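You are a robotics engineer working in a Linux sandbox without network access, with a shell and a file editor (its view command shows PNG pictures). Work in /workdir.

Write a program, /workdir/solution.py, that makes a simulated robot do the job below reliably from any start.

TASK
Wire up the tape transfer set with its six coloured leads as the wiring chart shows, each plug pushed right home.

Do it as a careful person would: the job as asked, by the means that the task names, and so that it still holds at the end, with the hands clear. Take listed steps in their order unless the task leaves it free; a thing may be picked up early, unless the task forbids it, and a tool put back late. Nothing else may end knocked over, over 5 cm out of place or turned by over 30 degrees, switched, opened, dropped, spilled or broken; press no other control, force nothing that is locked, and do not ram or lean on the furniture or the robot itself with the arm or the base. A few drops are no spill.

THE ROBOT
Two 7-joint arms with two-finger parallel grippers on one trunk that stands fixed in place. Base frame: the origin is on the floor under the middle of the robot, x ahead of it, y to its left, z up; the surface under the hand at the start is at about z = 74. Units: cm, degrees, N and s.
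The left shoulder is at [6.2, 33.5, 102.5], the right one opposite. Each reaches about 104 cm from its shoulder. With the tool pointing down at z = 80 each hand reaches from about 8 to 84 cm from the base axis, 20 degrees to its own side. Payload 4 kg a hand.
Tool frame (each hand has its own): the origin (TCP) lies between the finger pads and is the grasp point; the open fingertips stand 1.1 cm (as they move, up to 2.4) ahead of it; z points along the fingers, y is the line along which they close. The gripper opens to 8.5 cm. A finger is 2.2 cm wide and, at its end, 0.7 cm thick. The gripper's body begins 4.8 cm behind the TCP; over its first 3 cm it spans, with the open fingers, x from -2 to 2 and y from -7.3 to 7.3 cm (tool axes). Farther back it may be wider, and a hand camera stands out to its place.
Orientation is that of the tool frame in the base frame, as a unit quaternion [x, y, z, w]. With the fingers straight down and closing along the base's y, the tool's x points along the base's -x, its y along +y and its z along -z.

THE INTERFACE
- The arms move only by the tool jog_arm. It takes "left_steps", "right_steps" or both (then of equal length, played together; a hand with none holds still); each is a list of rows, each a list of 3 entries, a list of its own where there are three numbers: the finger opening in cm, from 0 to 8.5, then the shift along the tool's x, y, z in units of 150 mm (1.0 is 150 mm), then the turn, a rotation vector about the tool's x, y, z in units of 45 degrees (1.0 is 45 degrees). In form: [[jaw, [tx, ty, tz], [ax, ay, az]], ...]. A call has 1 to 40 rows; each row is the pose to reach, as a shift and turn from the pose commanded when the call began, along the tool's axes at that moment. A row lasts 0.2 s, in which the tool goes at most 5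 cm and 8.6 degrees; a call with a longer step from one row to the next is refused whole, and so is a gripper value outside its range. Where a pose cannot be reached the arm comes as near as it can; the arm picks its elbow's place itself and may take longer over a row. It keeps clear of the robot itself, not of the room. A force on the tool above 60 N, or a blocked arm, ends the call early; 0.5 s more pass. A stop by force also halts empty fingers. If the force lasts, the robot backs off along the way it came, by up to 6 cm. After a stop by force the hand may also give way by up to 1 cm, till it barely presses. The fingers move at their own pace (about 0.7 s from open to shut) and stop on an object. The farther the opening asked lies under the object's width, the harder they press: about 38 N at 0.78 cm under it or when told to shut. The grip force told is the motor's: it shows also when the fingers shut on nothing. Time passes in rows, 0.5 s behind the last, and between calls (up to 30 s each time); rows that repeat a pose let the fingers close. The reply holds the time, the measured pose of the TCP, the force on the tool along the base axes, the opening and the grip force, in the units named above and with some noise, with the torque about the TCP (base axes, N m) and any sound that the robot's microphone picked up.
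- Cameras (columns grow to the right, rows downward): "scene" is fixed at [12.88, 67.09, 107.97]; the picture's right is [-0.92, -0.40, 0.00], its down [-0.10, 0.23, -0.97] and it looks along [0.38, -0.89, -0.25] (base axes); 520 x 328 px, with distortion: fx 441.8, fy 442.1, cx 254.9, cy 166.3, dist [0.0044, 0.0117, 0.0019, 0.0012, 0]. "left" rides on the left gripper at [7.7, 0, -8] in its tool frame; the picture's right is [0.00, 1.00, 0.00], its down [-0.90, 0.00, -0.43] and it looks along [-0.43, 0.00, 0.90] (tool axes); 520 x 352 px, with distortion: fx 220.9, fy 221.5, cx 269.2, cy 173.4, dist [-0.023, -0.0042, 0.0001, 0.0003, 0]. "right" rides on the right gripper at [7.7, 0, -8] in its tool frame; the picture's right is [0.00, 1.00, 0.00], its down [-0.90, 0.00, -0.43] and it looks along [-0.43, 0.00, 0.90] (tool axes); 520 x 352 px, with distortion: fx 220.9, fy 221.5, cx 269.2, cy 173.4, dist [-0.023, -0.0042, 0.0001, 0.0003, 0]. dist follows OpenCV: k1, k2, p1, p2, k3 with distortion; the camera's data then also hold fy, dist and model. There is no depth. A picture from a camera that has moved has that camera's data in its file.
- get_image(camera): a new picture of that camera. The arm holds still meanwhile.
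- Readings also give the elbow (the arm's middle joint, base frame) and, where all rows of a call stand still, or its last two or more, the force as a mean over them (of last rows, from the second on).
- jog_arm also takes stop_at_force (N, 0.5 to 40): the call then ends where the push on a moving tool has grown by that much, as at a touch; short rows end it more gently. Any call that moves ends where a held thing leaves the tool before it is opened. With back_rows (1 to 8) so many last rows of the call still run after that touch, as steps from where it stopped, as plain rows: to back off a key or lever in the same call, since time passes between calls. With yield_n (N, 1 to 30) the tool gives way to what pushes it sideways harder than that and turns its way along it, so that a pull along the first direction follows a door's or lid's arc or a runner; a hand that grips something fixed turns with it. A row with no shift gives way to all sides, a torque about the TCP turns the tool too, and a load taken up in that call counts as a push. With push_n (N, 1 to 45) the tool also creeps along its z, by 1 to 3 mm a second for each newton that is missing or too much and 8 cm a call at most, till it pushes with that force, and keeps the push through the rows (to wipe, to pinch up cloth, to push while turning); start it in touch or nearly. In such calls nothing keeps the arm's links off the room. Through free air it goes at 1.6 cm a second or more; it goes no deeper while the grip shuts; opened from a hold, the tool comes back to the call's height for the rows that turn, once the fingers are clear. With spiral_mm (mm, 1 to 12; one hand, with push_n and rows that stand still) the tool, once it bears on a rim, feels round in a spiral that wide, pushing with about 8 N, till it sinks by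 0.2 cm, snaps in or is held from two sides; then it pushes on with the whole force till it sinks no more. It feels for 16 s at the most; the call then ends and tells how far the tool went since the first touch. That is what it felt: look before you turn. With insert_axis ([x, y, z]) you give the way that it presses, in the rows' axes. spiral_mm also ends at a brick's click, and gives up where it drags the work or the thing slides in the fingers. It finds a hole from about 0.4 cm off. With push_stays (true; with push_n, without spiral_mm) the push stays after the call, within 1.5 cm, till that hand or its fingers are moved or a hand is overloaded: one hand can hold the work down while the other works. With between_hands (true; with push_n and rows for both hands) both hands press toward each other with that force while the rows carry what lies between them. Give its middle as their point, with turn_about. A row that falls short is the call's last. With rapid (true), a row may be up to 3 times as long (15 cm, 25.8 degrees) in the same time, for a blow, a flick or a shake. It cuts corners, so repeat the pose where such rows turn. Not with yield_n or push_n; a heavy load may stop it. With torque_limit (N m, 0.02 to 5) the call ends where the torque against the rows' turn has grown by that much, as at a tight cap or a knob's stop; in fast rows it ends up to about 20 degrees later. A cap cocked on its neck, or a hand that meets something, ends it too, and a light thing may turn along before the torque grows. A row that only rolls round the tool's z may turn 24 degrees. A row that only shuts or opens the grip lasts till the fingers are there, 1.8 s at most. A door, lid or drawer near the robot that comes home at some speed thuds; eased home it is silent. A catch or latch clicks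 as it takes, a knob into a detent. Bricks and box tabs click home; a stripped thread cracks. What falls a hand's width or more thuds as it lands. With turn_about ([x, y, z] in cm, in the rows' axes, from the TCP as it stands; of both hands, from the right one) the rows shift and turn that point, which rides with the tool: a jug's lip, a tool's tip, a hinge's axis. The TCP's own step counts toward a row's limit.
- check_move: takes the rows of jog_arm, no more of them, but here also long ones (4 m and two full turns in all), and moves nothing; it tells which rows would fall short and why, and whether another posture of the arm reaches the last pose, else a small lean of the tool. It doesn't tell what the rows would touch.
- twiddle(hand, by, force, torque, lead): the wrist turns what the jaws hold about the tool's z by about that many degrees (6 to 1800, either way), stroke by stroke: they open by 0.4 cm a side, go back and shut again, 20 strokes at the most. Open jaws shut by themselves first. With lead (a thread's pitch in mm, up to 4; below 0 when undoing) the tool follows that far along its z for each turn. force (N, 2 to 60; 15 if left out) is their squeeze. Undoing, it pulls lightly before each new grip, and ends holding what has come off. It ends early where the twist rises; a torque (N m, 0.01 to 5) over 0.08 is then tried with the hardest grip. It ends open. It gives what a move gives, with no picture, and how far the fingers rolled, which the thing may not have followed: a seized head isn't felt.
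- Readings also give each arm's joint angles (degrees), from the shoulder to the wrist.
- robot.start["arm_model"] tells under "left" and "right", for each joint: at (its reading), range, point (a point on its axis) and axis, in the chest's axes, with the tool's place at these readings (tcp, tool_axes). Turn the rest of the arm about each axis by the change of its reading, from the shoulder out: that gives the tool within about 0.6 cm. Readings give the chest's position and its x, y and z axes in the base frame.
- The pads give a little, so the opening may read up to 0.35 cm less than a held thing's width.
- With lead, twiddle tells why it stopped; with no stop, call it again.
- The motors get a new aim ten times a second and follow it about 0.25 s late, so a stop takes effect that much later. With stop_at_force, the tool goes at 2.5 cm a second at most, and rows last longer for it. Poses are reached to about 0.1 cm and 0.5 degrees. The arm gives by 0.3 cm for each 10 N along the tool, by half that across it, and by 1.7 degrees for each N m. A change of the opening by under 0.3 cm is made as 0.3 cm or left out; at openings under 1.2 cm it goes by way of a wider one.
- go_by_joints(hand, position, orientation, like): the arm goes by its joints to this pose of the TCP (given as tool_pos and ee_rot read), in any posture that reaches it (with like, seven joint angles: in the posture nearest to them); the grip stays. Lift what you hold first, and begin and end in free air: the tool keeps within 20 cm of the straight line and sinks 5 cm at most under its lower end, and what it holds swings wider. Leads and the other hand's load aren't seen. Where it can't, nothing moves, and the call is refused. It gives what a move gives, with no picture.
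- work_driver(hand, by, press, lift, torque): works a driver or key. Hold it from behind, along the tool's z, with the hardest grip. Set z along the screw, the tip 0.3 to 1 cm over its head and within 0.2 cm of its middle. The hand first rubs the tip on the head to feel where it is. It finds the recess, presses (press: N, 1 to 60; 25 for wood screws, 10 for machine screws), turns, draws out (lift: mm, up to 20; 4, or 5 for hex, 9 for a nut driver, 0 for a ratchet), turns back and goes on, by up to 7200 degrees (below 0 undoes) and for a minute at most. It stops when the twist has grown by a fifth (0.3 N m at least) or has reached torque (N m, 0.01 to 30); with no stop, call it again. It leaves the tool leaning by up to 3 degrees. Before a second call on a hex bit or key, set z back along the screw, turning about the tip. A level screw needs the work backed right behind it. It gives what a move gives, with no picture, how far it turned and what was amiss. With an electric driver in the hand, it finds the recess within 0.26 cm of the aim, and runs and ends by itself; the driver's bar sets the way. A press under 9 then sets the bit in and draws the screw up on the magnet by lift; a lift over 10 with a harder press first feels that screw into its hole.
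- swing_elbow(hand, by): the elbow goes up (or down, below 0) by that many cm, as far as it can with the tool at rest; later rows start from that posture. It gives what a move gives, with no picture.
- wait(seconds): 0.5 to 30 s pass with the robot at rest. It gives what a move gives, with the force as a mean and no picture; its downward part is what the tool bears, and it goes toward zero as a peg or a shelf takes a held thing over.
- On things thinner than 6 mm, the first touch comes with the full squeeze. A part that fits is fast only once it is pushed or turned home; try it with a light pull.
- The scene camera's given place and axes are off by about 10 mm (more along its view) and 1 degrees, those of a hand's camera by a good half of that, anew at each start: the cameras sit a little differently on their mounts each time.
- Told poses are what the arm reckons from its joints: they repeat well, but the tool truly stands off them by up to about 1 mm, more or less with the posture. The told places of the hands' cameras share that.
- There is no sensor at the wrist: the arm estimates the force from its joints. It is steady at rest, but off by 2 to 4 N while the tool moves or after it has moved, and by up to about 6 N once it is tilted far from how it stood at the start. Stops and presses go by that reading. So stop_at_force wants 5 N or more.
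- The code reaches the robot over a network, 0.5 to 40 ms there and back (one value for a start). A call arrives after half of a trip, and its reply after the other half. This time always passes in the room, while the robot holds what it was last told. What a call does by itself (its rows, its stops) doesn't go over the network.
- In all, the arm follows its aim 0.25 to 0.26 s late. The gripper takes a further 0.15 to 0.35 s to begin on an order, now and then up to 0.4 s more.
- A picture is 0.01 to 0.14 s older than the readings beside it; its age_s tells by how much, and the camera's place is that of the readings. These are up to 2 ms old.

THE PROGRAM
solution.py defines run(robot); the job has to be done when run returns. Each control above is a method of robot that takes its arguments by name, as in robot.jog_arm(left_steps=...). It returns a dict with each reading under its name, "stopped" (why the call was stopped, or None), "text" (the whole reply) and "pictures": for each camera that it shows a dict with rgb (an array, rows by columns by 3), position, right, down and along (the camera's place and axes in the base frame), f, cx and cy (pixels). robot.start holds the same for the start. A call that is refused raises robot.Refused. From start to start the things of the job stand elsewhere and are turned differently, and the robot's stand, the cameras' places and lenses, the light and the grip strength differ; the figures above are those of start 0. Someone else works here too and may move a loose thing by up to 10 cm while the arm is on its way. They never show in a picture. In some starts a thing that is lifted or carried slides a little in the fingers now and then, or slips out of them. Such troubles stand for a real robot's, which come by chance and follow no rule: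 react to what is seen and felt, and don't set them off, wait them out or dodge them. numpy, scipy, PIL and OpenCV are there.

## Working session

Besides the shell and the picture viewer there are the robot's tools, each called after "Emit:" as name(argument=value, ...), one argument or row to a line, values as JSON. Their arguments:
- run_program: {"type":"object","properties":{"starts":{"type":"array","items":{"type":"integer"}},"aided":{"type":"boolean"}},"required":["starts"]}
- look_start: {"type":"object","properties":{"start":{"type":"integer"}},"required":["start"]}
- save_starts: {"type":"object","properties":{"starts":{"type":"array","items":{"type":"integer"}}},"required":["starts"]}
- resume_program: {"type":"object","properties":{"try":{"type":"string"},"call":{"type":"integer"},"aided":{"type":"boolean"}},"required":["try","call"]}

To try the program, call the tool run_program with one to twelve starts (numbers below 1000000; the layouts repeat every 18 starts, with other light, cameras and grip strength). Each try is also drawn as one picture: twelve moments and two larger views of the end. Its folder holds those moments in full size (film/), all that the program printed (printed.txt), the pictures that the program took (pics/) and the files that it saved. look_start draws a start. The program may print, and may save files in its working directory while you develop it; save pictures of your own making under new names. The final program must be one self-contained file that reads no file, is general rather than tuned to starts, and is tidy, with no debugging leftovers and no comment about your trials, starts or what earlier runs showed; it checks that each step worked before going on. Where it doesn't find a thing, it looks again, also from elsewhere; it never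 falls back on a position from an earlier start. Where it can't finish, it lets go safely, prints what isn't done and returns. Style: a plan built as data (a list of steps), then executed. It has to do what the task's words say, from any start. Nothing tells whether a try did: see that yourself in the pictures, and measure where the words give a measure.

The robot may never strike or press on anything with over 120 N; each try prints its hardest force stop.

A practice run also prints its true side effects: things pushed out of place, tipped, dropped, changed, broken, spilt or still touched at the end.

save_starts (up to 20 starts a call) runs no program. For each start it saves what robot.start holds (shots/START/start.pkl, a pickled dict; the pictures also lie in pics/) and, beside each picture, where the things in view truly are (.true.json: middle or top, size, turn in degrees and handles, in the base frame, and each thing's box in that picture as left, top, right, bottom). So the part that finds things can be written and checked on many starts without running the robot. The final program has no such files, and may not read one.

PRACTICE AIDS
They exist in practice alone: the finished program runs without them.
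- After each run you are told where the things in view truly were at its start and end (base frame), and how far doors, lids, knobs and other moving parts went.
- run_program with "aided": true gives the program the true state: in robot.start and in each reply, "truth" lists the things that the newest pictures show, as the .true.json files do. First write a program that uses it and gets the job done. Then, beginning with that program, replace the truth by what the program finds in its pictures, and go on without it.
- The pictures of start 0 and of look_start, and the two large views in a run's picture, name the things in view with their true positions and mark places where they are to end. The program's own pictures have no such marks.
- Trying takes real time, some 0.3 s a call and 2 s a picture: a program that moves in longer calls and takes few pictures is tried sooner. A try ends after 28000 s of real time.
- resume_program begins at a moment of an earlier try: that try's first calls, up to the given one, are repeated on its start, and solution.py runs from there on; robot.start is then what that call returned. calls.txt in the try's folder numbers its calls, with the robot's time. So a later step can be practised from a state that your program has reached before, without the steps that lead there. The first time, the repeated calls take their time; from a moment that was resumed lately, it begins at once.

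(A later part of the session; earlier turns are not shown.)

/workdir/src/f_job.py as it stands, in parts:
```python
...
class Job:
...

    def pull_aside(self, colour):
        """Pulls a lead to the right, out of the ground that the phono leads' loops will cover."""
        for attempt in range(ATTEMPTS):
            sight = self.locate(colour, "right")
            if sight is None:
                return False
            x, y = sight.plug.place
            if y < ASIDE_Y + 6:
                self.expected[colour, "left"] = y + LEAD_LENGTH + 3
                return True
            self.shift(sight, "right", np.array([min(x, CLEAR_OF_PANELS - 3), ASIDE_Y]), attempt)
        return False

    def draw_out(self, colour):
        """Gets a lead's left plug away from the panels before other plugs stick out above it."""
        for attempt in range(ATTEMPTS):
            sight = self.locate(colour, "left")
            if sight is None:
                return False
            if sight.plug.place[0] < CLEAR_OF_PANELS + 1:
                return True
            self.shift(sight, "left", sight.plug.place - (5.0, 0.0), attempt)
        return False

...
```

Emit:
run_program(
  starts=[22,18,20,30],
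  aided=true,
)

```text
start 22: the program ran to its end; ended at 1445 s after 977 calls; force stops 0; side effects: none; picture: runs/013_start22/film.png
truly, at the start (base frame, cm): yellow lead middle [44.0, -11.8, 74.3]; yellow plug middle [43.0, 12.3, 74.6], turned 2.0 degrees; yellow plug middle [44.9, -36.0, 74.6], turned -178.0 degrees; white lead middle [33.4, -9.9, 74.3]; white plug middle [30.0, 14.0, 74.6], turned 8.0 degrees; white plug middle [36.6, -33.8, 74.6], turned -172.0 degrees; red lead middle [35.5, -2.5, 74.3]; red plug middle [31.9, 21.3, 74.6], turned 8.0 degrees; red plug middle [39.0, -26.4, 74.6], turned -172.0 degrees; grey lead middle [50.1, -21.2, 74.3]; grey plug middle [51.0, 2.9, 74.5], turned -2.0 degrees; grey plug middle [49.3, -45.3, 74.5], turned 178.0 degrees; green lead middle [30.7, -25.2, 74.2]; green plug middle [26.4, -1.2, 74.5], turned 10.0 degrees; green plug middle [35.1, -49.2, 74.5], turned -170.0 degrees; blue lead middle [41.9, -19.9, 74.2]
truly, at the end (base frame, cm): yellow lead middle [43.2, 4.4, 75.9]; yellow plug middle [55.1, 0.5, 78.0], turned -89.0 degrees; white lead middle [42.7, 4.2, 76.1]; white plug middle [55.1, 9.7, 78.0], turned -90.0 degrees; white plug middle [55.1, -2.9, 78.0], turned -90.0 degrees; red lead middle [42.6, -0.8, 75.9]; red plug middle [55.0, 6.3, 78.0], turned -90.0 degrees; red plug middle [55.1, -6.3, 78.0], turned -90.0 degrees; grey lead middle [41.3, -24.3, 75.2]; grey plug middle [55.1, -10.5, 78.0], turned -90.0 degrees; grey plug middle [44.2, -37.9, 74.8], turned -144.0 degrees; green lead middle [38.9, -22.4, 75.4]; green plug middle [55.3, -14.5, 78.0], turned -90.0 degrees; green plug middle [43.0, -39.5, 74.7], turned -127.0 degrees; blue lead middle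 [43.8, -30.5, 75.9]; blue plug middle [55.1, -18.2, 78.0], turned -90.0 degrees
not done: plug_in grey right
not done: plug_in green right

start 18: the program ran to its end; ended at 1257 s after 813 calls; force stops 0; side effects: none; picture: runs/013_start18/film.png
truly, at the start (base frame, cm): yellow lead middle [42.8, -9.7, 74.4]; yellow plug middle [39.1, 14.1, 74.6], turned 8.0 degrees; yellow plug middle [46.4, -33.6, 74.6], turned -171.0 degrees; white lead middle [21.2, -18.5, 74.3]; white plug middle [20.3, 5.7, 74.6], turned 2.0 degrees; white plug middle [21.9, -42.6, 74.6], turned -178.0 degrees; red lead middle [30.6, -13.1, 74.3]; red plug middle [26.9, 10.8, 74.6], turned 9.0 degrees; red plug middle [34.0, -37.0, 74.6], turned -171.0 degrees; grey lead middle [42.6, -19.6, 74.3]; grey plug middle [44.4, 4.5, 74.5], turned -4.0 degrees; grey plug middle [40.9, -43.6, 74.5], turned 176.0 degrees; green lead middle [31.0, -32.4, 74.2]; green plug middle [27.2, -8.4, 74.5], turned 15.0 degrees; green plug middle [33.4, -56.7, 74.5], turned -175.0 degrees; blue lead middle [36.8, -20.3, 74.2]
truly, at the end (base frame, cm): yellow lead middle [38.7, -0.8, 75.9]; yellow plug middle [50.1, 8.1, 78.0], turned 89.0 degrees; yellow plug middle [50.0, -4.5, 78.0], turned 91.0 degrees; white lead middle [37.6, -1.4, 76.1]; white plug middle [50.0, 4.7, 78.0], turned -91.0 degrees; white plug middle [50.0, -7.9, 78.0], turned -90.0 degrees; red lead middle [37.6, -4.8, 75.9]; red plug middle [50.1, 1.3, 78.0], turned -90.0 degrees; red plug middle [50.1, -11.3, 78.0], turned -90.0 degrees; grey lead middle [32.1, -15.2, 75.4]; grey plug middle [36.7, -11.5, 74.6], turned -106.0 degrees; grey plug middle [50.1, -15.5, 78.1], turned -90.0 degrees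; green lead middle [35.6, -29.1, 75.1]; green plug middle [50.4, -19.5, 78.0], turned -90.0 degrees; green plug middle [39.8, -48.5, 74.5], turned -149.0 degrees; blue lead middle [38.9, -35.5, 75.7]
not done: plug_in grey right
not done: plug_in green right

start 20: the program ran to its end; ended at 1808 s after 1207 calls; force stops 0; side effects: none; picture: runs/013_start20/film.png
truly, at the start (base frame, cm): yellow lead middle [52.7, -2.6, 74.3]; yellow plug middle [54.6, 21.5, 74.6], turned -3.0 degrees; yellow plug middle [48.9, -26.4, 74.6], turned 166.0 degrees; white lead middle [32.5, -4.8, 74.3]; white plug middle [34.2, 19.3, 74.6], turned -4.0 degrees; white plug middle [30.5, -28.9, 74.6], turned 176.0 degrees; red lead middle [47.9, 0.1, 74.3]; red plug middle [48.6, 24.2, 74.6], turned -2.0 degrees; red plug middle [47.0, -24.0, 74.6], turned 178.0 degrees; grey lead middle [54.0, -13.8, 74.3]; grey plug middle [55.4, 10.3, 74.7], turned -1.0 degrees; grey plug middle [52.4, -37.9, 74.5], turned 177.0 degrees; green lead middle [39.9, -0.1, 74.2]; green plug middle [40.4, 24.2, 74.5], turned -1.0 degrees; green plug middle [39.4, -24.4, 74.5], turned 179.0 degrees; blue lead middle [43.3, -10.6, 74.2]
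truly, at the end (base frame, cm): yellow lead middle [40.2, 4.1, 75.0]; yellow plug middle [38.4, -18.1, 74.6], turned -169.0 degrees; white lead middle [42.7, 8.9, 75.9]; white plug middle [55.1, 2.1, 78.0], turned -90.0 degrees; red lead middle [42.7, 4.5, 75.7]; red plug middle [55.1, 11.3, 78.0], turned -91.0 degrees; red plug middle [55.1, -1.3, 78.0], turned -90.0 degrees; grey lead middle [39.9, -16.3, 75.1]; grey plug middle [55.1, -5.5, 78.0], turned -90.0 degrees; grey plug middle [44.3, -34.1, 74.6], turned -138.0 degrees; green lead middle [40.8, -22.5, 75.1]; green plug middle [55.3, -9.5, 78.0], turned -90.0 degrees; green plug middle [44.1, -39.1, 74.6], turned -160.0 degrees; blue lead middle [43.8, -26.0, 75.7]; blue plug middle [55.1, -13.3, 77.9], turned -88.0 degrees; blue plug middle [55.1, -38.0, 78.0], turned -90.0 degrees
not done: plug_in yellow right
not done: plug_in grey right
not done: plug_in green right

start 30: the program ran to its end; ended at 1566 s after 1030 calls; force stops 0; side effects: none; picture: runs/013_start30/film.png
truly, at the start (base frame, cm): yellow lead middle [47.8, 11.4, 74.3]; yellow plug middle [46.7, 35.5, 74.6], turned 2.0 degrees; yellow plug middle [48.6, -12.7, 74.6], turned -178.0 degrees; white lead middle [31.8, 7.0, 74.5]; white plug middle [35.9, 30.3, 74.6], turned -6.0 degrees; white plug middle [19.3, -11.9, 74.7], turned 119.0 degrees; red lead middle [28.3, 13.6, 74.3]; red plug middle [31.6, 37.6, 74.6], turned -8.0 degrees; red plug middle [24.8, -10.3, 74.6], turned 172.0 degrees; grey lead middle [44.0, 3.8, 74.4]; grey plug middle [49.0, 27.4, 74.6], turned -15.0 degrees; grey plug middle [39.1, -19.7, 74.6], turned 167.0 degrees; green lead middle [29.5, -8.9, 74.2]; green plug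 middle [29.4, 15.3, 74.5], turned -3.0 degrees; green plug middle [32.2, -33.1, 74.5], turned -175.0 degrees; blue lead middle [39.6, -9.6, 74.2]
truly, at the end (base frame, cm): yellow lead middle [37.8, 21.0, 75.8]; yellow plug middle [50.1, 28.1, 78.0], turned -90.0 degrees; yellow plug middle [50.1, 15.5, 78.0], turned -90.0 degrees; white lead middle [37.7, 19.2, 76.0]; white plug middle [50.1, 24.7, 78.0], turned -90.0 degrees; white plug middle [50.1, 12.1, 78.0], turned -90.0 degrees; red lead middle [31.9, 18.1, 75.1]; red plug middle [30.7, 37.0, 74.6], turned -41.0 degrees; red plug middle [50.1, 8.7, 78.0], turned -91.0 degrees; grey lead middle [35.8, -9.1, 75.3]; grey plug middle [50.0, 4.6, 77.9], turned -93.0 degrees; grey plug middle [39.4, -23.3, 74.9], turned -128.0 degrees; green lead middle [38.2, -8.2, 76.0]; green plug middle [50.3, 0.5, 78.0], turned -90.0 degrees; green plug middle [50.3, -17.5, 78.0], turned -90.0 degrees; blue lead middle [38.8, -14.8, 75.9]
not done: plug_in red left
not done: plug_in grey right
```

```bash
cd /workdir && for s in 22 18 20 30; do echo == $s; grep -E "^(DONE|NOTDONE|real)" runs/013_start$s/out.txt | sed "s/[(),']//g; s/took //" | awk '{printf "%s ", $0; printf "| "}' | sed 's/DONE //g; s/plug_in/in/g; s/pull_aside/as/g; s/draw_out/dr/g'; echo; done; grep -h "push_home \[" runs/013_*/out.txt | grep -- '->' | awk '{print $NF}' | sort | uniq -c; awk '/STEP plug_in \(.green., .right/{p=1} p' runs/013_start22/out.txt | cut -c1-200 | head -60
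```

```text
== 22
find_sockets  68 | as grey 41 | as blue 42 | as green 35 | dr grey 39 | dr blue 5 | dr green 5 | dr red 6 | dr white 5 | dr yellow 5 | in red left 38 | in white left 44 | in yellow left 40 | in yellow right 46 | in white right 47 | in red right 64 | in blue left 48 | in green left 46 | in grey left 40 | NOTin grey right 375 | NOTin green right 366 | in blue right 36 | clear_hands  5 | real 2290.492471218109 | 
== 18
find_sockets  82 | as grey 42 | as blue 42 | as green 53 | dr grey 41 | dr blue 5 | dr green 5 | dr red 5 | dr white 6 | dr yellow 5 | in red left 45 | in white left 43 | in yellow left 40 | in yellow right 71 | in white right 85 | in red right 44 | in blue left 64 | in green left 48 | in grey left 68 | NOTin grey right 178 | NOTin green right 236 | in blue right 40 | clear_hands  8 | real 1795.1013436317444 | 
== 20
find_sockets  67 | as grey 79 | as blue 43 | as green 46 | dr grey 74 | dr blue 5 | dr green 5 | dr red 34 | dr white 5 | dr yellow 26 | in red left 113 | in white left 41 | in yellow left 40 | NOTin yellow right 150 | in white right 50 | in red right 45 | in blue left 48 | in green left 72 | in grey left 86 | NOTin grey right 340 | NOTin green right 394 | in blue right 39 | clear_hands  5 | real 2865.7847802639008 | 
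== 30
find_sockets  81 | as grey 113 | as blue 40 | as green 37 | dr grey 41 | dr blue 5 | dr green 5 | dr red 6 | dr white 5 | dr yellow 31 | NOTin red left 206 | in white left 40 | in yellow left 40 | in yellow right 51 | in white right 48 | in red right 47 | in blue left 46 | in green left 43 | in grey left 37 | NOTin grey right 372 | in green right 183 | in blue right 85 | clear_hands  6 | real 2333.0217843055725 | 
     37 False
     39 True
STEP plug_in ('green', 'right') t 1038.9 calls None
>> locate [green, right]
    r travel  [-11.59 -54.24  98.74  -1.98  -2.     0.  ] e [ 0.01 -0.08 -0.03  0.24  0.16  0.31] F [-1.  -1.8 -0.1] w 0.0 q   t 1041.7
  LOOK 112 map_from
   loose_plugs [., green] -> [Plug(green, [-23.88 -62.84], -88.89, 0.98), Plug(green, [-21.51 -43.3 ], 54.63, 0.31), Plug(green, [ -7.3  -26.09], 32.40, 0.25), Plug(green, [-12.99 -29.73], 42.96, 0.25
    r travel  [-18.25 -62.34  84.57 -14.82 -12.     0.  ] e [ 0.09 -0.07 -0.06  0.33  0.16  0.34] F [-1.  -0.3  0.2] w 0.0 q   t 1044.4
  LOOK 113 map_from
   loose_plugs [., green] -> [Plug(green, [-23.89 -62.88], -88.68, 0.99)]
 < locate [green, right] -> Sight(Plug(green, [-23.89 -62.88], -88.68, 0.99), ., .)
   plugging_grip [Plug(green, [-23.89 -62.88], -88.68, 0.99), right, monitor SOUND] -> Grip(right, [-23.91 -61.92  76.61 -88.68  16.     0.  ], 2.00)
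   hindrance [Plug(green, [-23.89 -62.88], -88.68, 0.99)] -> nothing
    r travel  [-23.91 -61.92  82.61 -88.68  16.     0.  ] e [ 0.13 -0.1  -0.05  0.06 -0.15  0.39] F [ 0.9 -0.4  1. ] w 1.98 q   t 1048.6
  LOOK 114 aim_at
   aim_at [Grip(right, [-23.91 -61.92  76.61 -88.68  16.     0.  ], 2.00), Plug(green, [-23.89 -62.88], -88.68, 0.99)] -> Grip(right, [-23.93 -61.93  76.61 -89.07  16.     0.  ], 2.00)
    r take  [-23.93 -61.93  78.11 -89.07  16.     0.  ] e [ 0.12 -0.14 -0.13  0.54 -0.06  0.46] F [-2.  -1.7 -0.2] w 1.98 q   t 1050.1
    r settle  [-23.93 -61.93  78.11 -89.07  16.     0.  ] e [ 0.07  0.02 -0.02 -0.43 -0.23 -0.06] F [-1.1 -1.1  0.1] w 1.98 q   t 1051.0
    r settle  [-23.93 -61.93  78.11 -89.07  16.     0.  ] e [-0.05  0.05  0.11 -0.04  0.34 -0.2 ] F [-0.6 -0.3 -0.5] w 1.98 q   t 1051.9
    r settle  [-23.93 -61.93  78.11 -89.07  16.     0.  ] e [-0.   -0.08 -0.08  0.05 -0.23 -0.12] F [-0.8 -0.4 -0.2] w 1.98 q   t 1052.8
    r take  [-23.93 -61.93  77.16 -89.07  16.     0.  ] e [-0.01 -0.1  -0.06  0.05 -0.23 -0.12] F [ 0.2 -1.2  0.3] w 1.98 q   t 1054.0
    r take  [-23.93 -61.93  76.41 -89.07  16.     0.  ] e [ 0.02 -0.04  0.24 -0.09 -0.23  0.06] F [-0.9 -1.6 10.7] w 1.98 q   t 1055.3
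    r take  [-23.93 -61.93  76.7  -89.07  16.     0.  ] e [-0.   -0.05 -0.04 -0.11 -0.23 -0.1 ] F [-1.2 -1.5  0.4] w 1.98 q   t 1056.2
    r take  [-23.93 -61.93  76.7  -89.07  16.     0.  ] e [-0.   -0.05 -0.03 -0.11 -0.23 -0.1 ] F [-0.6 -0.9  0. ] w 0.96 q   t 1058.1
   take [Grip(right, [-23.93 -61.93  76.61 -89.07  16.     0.  ], 2.00), 1.00] -> True
>> plug_with [Grip(right, [-23.93 -61.93  76.61 -89.07  16.     0.  ], 2.00), green, monitor SOUND]
    r plug_with  [ -4.71 -45.63  82.67   0.    16.     0.  ] e [-0.11  0.02 -0.04  0.1   0.21  0.  ] F [-1.4 -1.5  0.1] w 0.99 q   t 1065.8
    r plug_with  [ -4.21 -45.63  80.17   0.    16.     0.  ] e [-0.06 -0.01 -0.06  0.1   0.21  0.  ] F [-0.9 -1.   1. ] w 0.99 q   t 1067.1
    r settle  [ -4.21 -45.63  80.17   0.    16.     0.  ] e [-0.02 -0.04  0.04  0.11 -0.26  0.11] F [-0.1 -0.8  0.3] w 0.99 q   t 1068.0
    r settle  [ -4.21 -45.63  80.17   0.    16.     0.  ] e [0.02 0.02 0.   0.1  0.21 0.  ] F [-0.1 -1.3  0.7] w 0.99 q   t 1069.0
  LOOK 115 held
    r push_home  [ -3.61 -45.63  80.17   0.    16.     0.  ] e [0.07 0.08 0.01 0.1  0.1  0.  ] F [-1.7 -1.2 -0.7] w 0.99 q   t 1070.3
    r push_home  [ -3.36 -45.63  80.13  -0.07  15.93   0.  ] e [-0.02  0.02  0.01  0.17  0.28  0.  ] F [-2.4 -1.   1. ] w 0.99 q   t 1071.5
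    r push_home  [ -3.11 -45.62  80.14  -0.14  15.78  -0.  ] e [-0.09  0.04  0.01  0.11  0.09 -0.1 ] F [-7.  -1.9  3.4] w 0.99 q   t 1072.6
    r push_home  [ -2.86 -45.64  80.22  -0.12  15.87   0.07] e [-0.28  0.03 -0.04  0.2  -0.24 -0.18] F [-9.2 -0.7  3. ] w 0.99 q   t 1073.7
    r push_home  [ -2.61 -45.62  80.29  -0.17  16.13   0.15] e [-0.2   0.   -0.15  0.19 -0.26  0.1 ] F [-11.3  -2.9   0.7] w 0.99 q   t 1074.8
    r push_home  [ -2.36 -45.67  80.29  -0.19  16.22  -0.02] e [-0.39  0.05 -0.15 -0.01  0.1   0.41] F [-7.8  0.7 -0.7] w 0.96 q   t 1076.0
    r push_home  [ -2.11 -45.61  80.25  -0.05  16.    -0.29] e [-0.62 -0.01 -0.12 -0.06  0.44  0.44] F [-13.3  -2.4   2. ] w 0.96 q   t 1077.1
    r push_home  [ -1.86 -45.64  80.28   0.03  15.69  -0.4 ] e [-0.84  0.   -0.16  0.25  0.86  0.83] F [-14.1  -1.7  -0.1] w 0.96 q   t 1078.2
    r push_home  [ -1.61 -45.66  80.26  -0.17  15.3   -0.7 ] e [-1.08  0.02 -0.15  0.2   1.38  1.06] F [-20.4  -4.1   3.2] w 0.96 q   t 1079.3
    r push_home  [ -1.36 -45.74  80.34  -0.19  14.83  -0.95] e [-1.33  0.08 -0.22  0.43  1.86  1.16] F [-26.3  -3.5   0.9] w 0.96 q   t 1080.5
    r push_home  [ -1.11 -45.81  80.34  -0.36  14.35  -1.1 ] e [-1.6   0.16 -0.21  0.61  2.2   1.31] F [-28.9   0.7   2.2] w 0.96 q   t 1081.6
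    r push_home  [ -0.86 -45.75  80.39  -0.53  13.96  -1.25] e [-1.84  0.1  -0.26  0.66  2.59  1.47] F [-34.6  -1.    2.7] w 0.96 q   t 1082.7
   push_home [right, [ -3.71 -45.63  80.17   0.    16.     0.  ], 1.40] -> False
    r plug_with  [ -4.71 -45.63  80.17   0.    16.     0.  ] e [ 0.05  0.04  0.05 -0.36 -0.13  0.06] F [ 1.3 -1.4  0.8] w 0.96 q   t 1085.4
    r plug_with  [-12.71 -45.63  83.17   0.    16.     0.  ] e [ 0.03  0.08  0.02 -0.36 -0.13  0.06] F [ 0.4 -1.3  0.3] w 0.96 q   t 1087.4
 < plug_with [Grip(right, [-23.93 -61.93  76.61 -89.07  16.     0.  ], 2.00), green, monitor SOUND] -> False
   laying_pose [Sight(Plug(green, [-23.89 -62.88], -88.68, 0.99), ., .), right, Grip(right, [-23.93 -61.93  76.61 -89.07  16.     0.  ], 2.00), [-16.   -51.63]] -> [-16.03 -52.68  76.61 -90.38  16.   
    r travel  [-16.03 -52.68  81.61 -90.38  16.     0.  ] e [ 0.01  0.02 -0.03  0.01  0.02  0.15] F [-1.4 -1.   2.3] w 0.96 q   t 1090.9
    r carry  [-16.03 -52.68  76.61 -90.38  16.     0.  ] e [-0.02  0.07  0.08  0.   -0.06  0.07] F [-1.4 -1.   3.4] w 0.96 q   t 1094.1
    r carry  [-16.03 -52.68  76.76 -90.38  16.    -0.  ] e [-0.03  0.07 -0.06  0.   -0.06  0.07] F [-1.6 -0.9  1.7] w 0.96 q   t 1095.0
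    r let_go  [-16.03 -52.68  76.76 -90.38  16.    -0.  ] e [-0.03  0.07 -0.06  0.   -0.06  0.07] F [-1.4 -0.7  0.8] w 1.95 q   t 1096.5
    r let_go  [-16.03 -52.68  82.76 -90.38  16.    -0.  ] e [ 0.03  0.06  0.03  0.02 -0.06  0.23] F [-1.4 -1.5 -1.4] w 1.95 q   t 1097.8
>> locate [green, right]
    r travel  [-11.58 -52.68  98.74  -0.01  -2.     0.  ] e [-0.02  0.06 -0.06 -0.23 -0.06  0.11] F [-0.7 -2.  -1. ] w 0.0 q   t 1101.3
  LOOK 116 map_from
   loose_plugs [., green] -> [Plug(green, [-15.6  -54.01], -75.28, 0.98), Plug(green, [-20.92 -40.52], -71.43, 0.30), Plug(green, [-22.06 -32.83], 91.04, 0.29), Plug(green, [-16.72 -48.37], 99.83, 0.2
    r travel  [-10.24 -52.08  84.57  -0.   -12.     0.  ] e [ 0.05  0.06 -0.04 -0.03  0.18  0.1 ] F [-1.1 -0.5  0.9] w 0.0 q   t 1103.7
  LOOK 117 map_from
   loose_plugs [., green] -> [Plug(green, [-15.64 -54.05], -74.02, 0.98), Plug(green, [-20.96 -40.52], -71.69, 0.25)]
 < locate [green, right] -> Sight(Plug(green, [-15.64 -54.05], -74.02, 0.98), ., .)
   plugging_grip [Plug(green, [-15.64 -54.05], -74.02, 0.98), right, monitor SOUND] -> Grip(right, [-15.9  -53.13  76.61 -74.02  16.     0.  ], 2.00)
```

View /workdir/runs/013_start22/film.png

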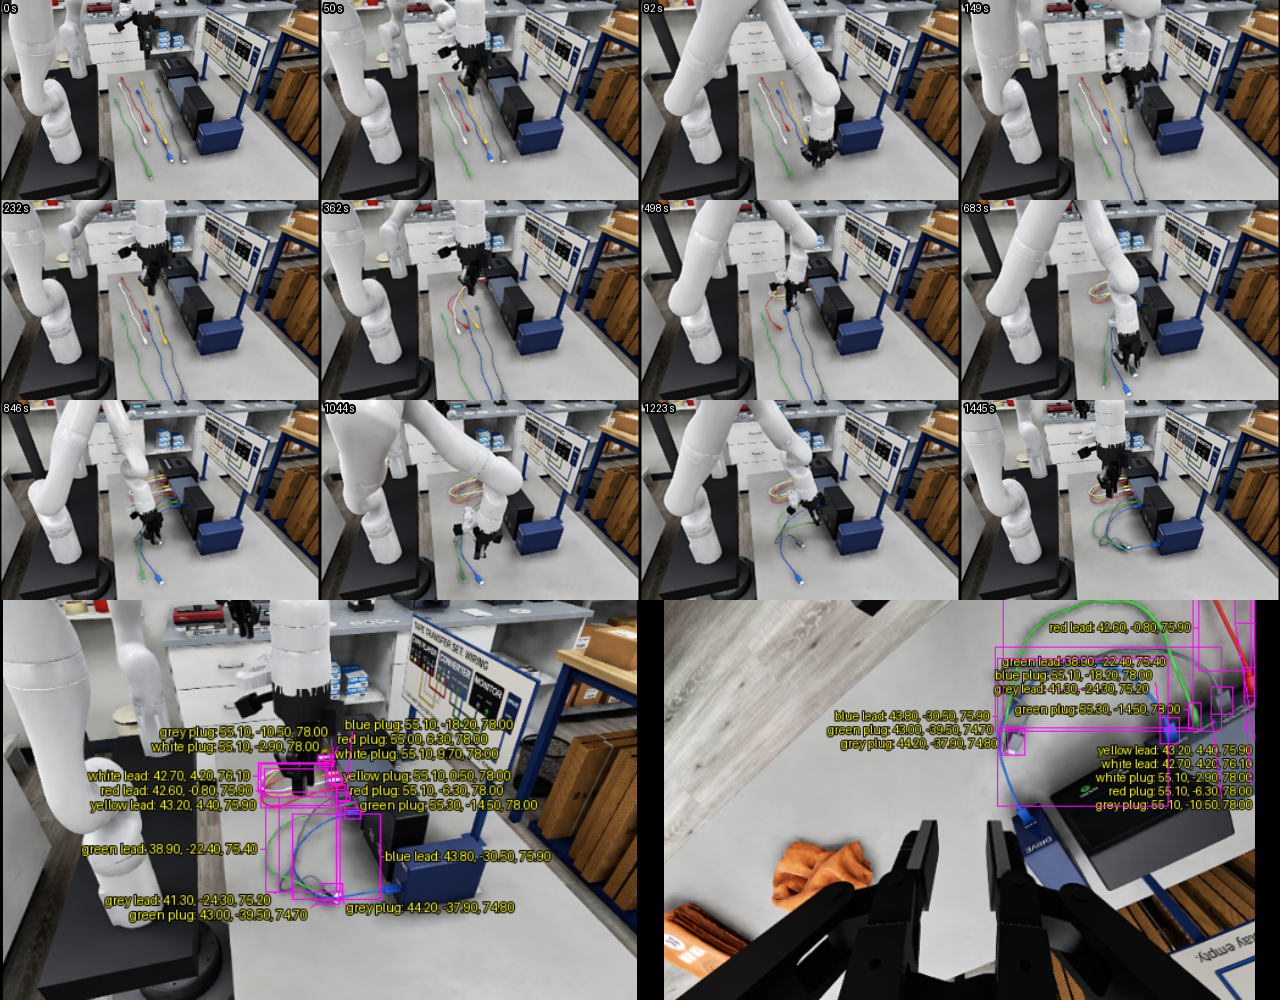

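```bash
cd /workdir && ls && wc -l src/*.py dev.py && cat src/a_data.py
```

```text
base0.py
build.sh
dev.py
e1.py
e2.py
e3.py
geo0.py
kin0.py
lib1.py
mont.py
pics
runs
sh.py
shots
solution.py
src
start0
t0.py
t1.py
t2.py
tcal.py
tfind.py
v
view1.py
x_survey.py
  146 src/a_data.py
  199 src/b_cal.py
  161 src/c_leads.py
  152 src/d_arm.py
   72 src/e_survey.py
  396 src/f_job.py
   69 dev.py
 1195 total
"""Wires up the tape transfer set: six leads, twelve plugs, each pushed home until it snaps.

Lengths are in cm, angles in degrees, forces in N. A pose is [x, y, z, yaw, pitch, roll] of the
tool in the bench frame. That frame's origin lies on the floor under the player's VIDEO OUT
socket; x points into the front panels and y to the left along them.
"""
from collections import namedtuple

import cv2
import numpy as np
from scipy.ndimage import map_coordinates
from scipy.optimize import least_squares
from scipy.spatial.transform import Rotation

# ---------------------------------------------------------------- the equipment

TABLE = 74.0
SOCKET_HEIGHT = 4.0
TABLE_FRONT, TABLE_LEFT, TABLE_RIGHT = -33.0, 16.0, -84.0  # the part of the top that is used
LEAD_LENGTH = 44.0

Shape = namedtuple("Shape", "length width height nose round")
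PHONO = Shape(2.8, 1.2, 1.2, 0.9, True)
PLUGS = {
    "yellow": PHONO,
    "white": PHONO,
    "red": PHONO,
    "green": Shape(2.7, 1.0, 1.0, 1.4, True),
    "grey": Shape(2.7, 2.0, 1.1, 0.9, False),
    "blue": Shape(2.7, 1.65, 0.8, 0.9, False),
}

Box = namedtuple("Box", "right left height")
BOXES = {
    "player": Box(-9.0, 13.5, 8.0),
    "converter": Box(-33.3, -10.8, 6.5),
    "monitor": Box(-50.7, -35.3, 18.0),
    "drive": Box(-58.7, -53.0, 12.0),
}

# Each socket's colour, and about where it sits along the row; the exact places are measured.
Socket = namedtuple("Socket", "colour y")
SOCKETS = {
    "player VIDEO IN": Socket("yellow", 11.8),
    "player L IN": Socket("white", 8.4),
    "player R IN": Socket("red", 5.0),
    "player VIDEO OUT": Socket("yellow", 0.0),
    "player L OUT": Socket("white", -3.4),
    "player R OUT": Socket("red", -6.8),
    "converter VIDEO IN": Socket("yellow", -12.6),
    "converter L IN": Socket("white", -16.0),
    "converter R IN": Socket("red", -19.4),
    "converter PICTURE": Socket("grey", -23.6),
    "converter SOUND": Socket("green", -27.6),
    "converter DATA": Socket("blue", -31.3),
    "monitor PICTURE": Socket("grey", -40.6),
    "monitor SOUND": Socket("green", -45.6),
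    "drive DATA": Socket("blue", -56.0),
}

# The wiring chart: each lead's left and right socket.
CHART = {
    "yellow": ("player VIDEO OUT", "converter VIDEO IN"),
    "white": ("player L OUT", "converter L IN"),
    "red": ("player R OUT", "converter R IN"),
    "grey": ("converter PICTURE", "monitor PICTURE"),
    "green": ("converter SOUND", "monitor SOUND"),
    "blue": ("converter DATA", "drive DATA"),
}

# ---------------------------------------------------------------- the robot

SIDE = {"left": 1, "right": -1}
FINGER_REACH = 2.4  # the nearly shut fingertips stand this far ahead of the TCP
FINGER_HALF_WIDTH = 1.1
WRIST_BACK = 31.0  # from the TCP back to the wrist
ARM_SPAN = (26.5, 71.0)  # usable distances between shoulder and wrist
SHOULDER = np.array([6.0, 33.0, 102.5])
CAMERA = (7.7, 0.0, -8.0)
FINGERTIPS = (0.0, 0.0, FINGER_REACH)

# The shut gripper's outline: distance from the fingertips, half depth, half width, and
# how much of the opening adds to that half width.
OUTLINE = np.array([[0.0, 1.1, 0.65, 0.5], [0.9, 1.1, 1.2, 0.5], [3.7, 1.2, 1.3, 0.5],
                    [5.1, 2.0, 3.1, 0.5], [8.8, 2.0, 6.0, 0.2], [10.2, 3.8, 6.0, 0.2],
                    [16.0, 4.7, 4.7, 0.0], [24.0, 4.7, 4.7, 0.0]])


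# ---------------------------------------------------------------- geometry

def direction(yaw):
    """The level unit vector, or vectors, at that heading."""
    return np.stack([np.cos(np.radians(yaw)), np.sin(np.radians(yaw))], -1)


def near_angle(angle, near):
    """The same angle, within half a turn of the other one."""
    return near + (angle - near + 180) % 360 - 180


def tool_axes(yaw, pitch=0.0, roll=0.0):
    """The fingers point down, tipped ahead by pitch and leftward by roll; the camera is behind."""
    turn = Rotation.from_euler("ZXY", [yaw, roll, -pitch], degrees=True)
    return turn.as_matrix() @ np.diag([-1.0, 1.0, -1.0])


def tool_angles(axes):
    turn = Rotation.from_matrix(axes @ np.diag([-1.0, 1.0, -1.0]))
    yaw, roll, pitch = turn.as_euler("ZXY", degrees=True)
    return np.array([yaw, -pitch, roll])


def pose_of(point, yaw, pitch=0.0, roll=0.0, at=(0.0, 0.0, 0.0)):
    """The pose that brings the place `at` of the tool frame to the point."""
    return np.r_[np.asarray(point) - tool_axes(yaw, pitch, roll) @ at, yaw, pitch, roll]


def shifted(pose, x=0.0, y=0.0, z=0.0):
    return pose + np.array([x, y, z, 0.0, 0.0, 0.0])


def grid(*axes):
    return np.stack(np.meshgrid(*axes, indexing="ij"), -1)


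class Bench:
    """Where the row of sockets stands in the robot's base frame."""

    def __init__(self, x=0.0, y=0.0, yaw=0.0):
        self.place(x, y, yaw)
        self.socket_y = {name: socket.y for name, socket in SOCKETS.items()}

    def place(self, x, y, yaw):
        self.origin = np.array([x, y, 0.0])
        self.yaw = yaw
        self.axes = Rotation.from_euler("z", yaw, degrees=True).as_matrix()

    def to_base(self, points):
        return points @ self.axes.T + self.origin

    def from_base(self, points):
        return (points - self.origin) @ self.axes

    def socket(self, name):
        return np.array([0.0, self.socket_y[name], TABLE + SOCKET_HEIGHT])
```

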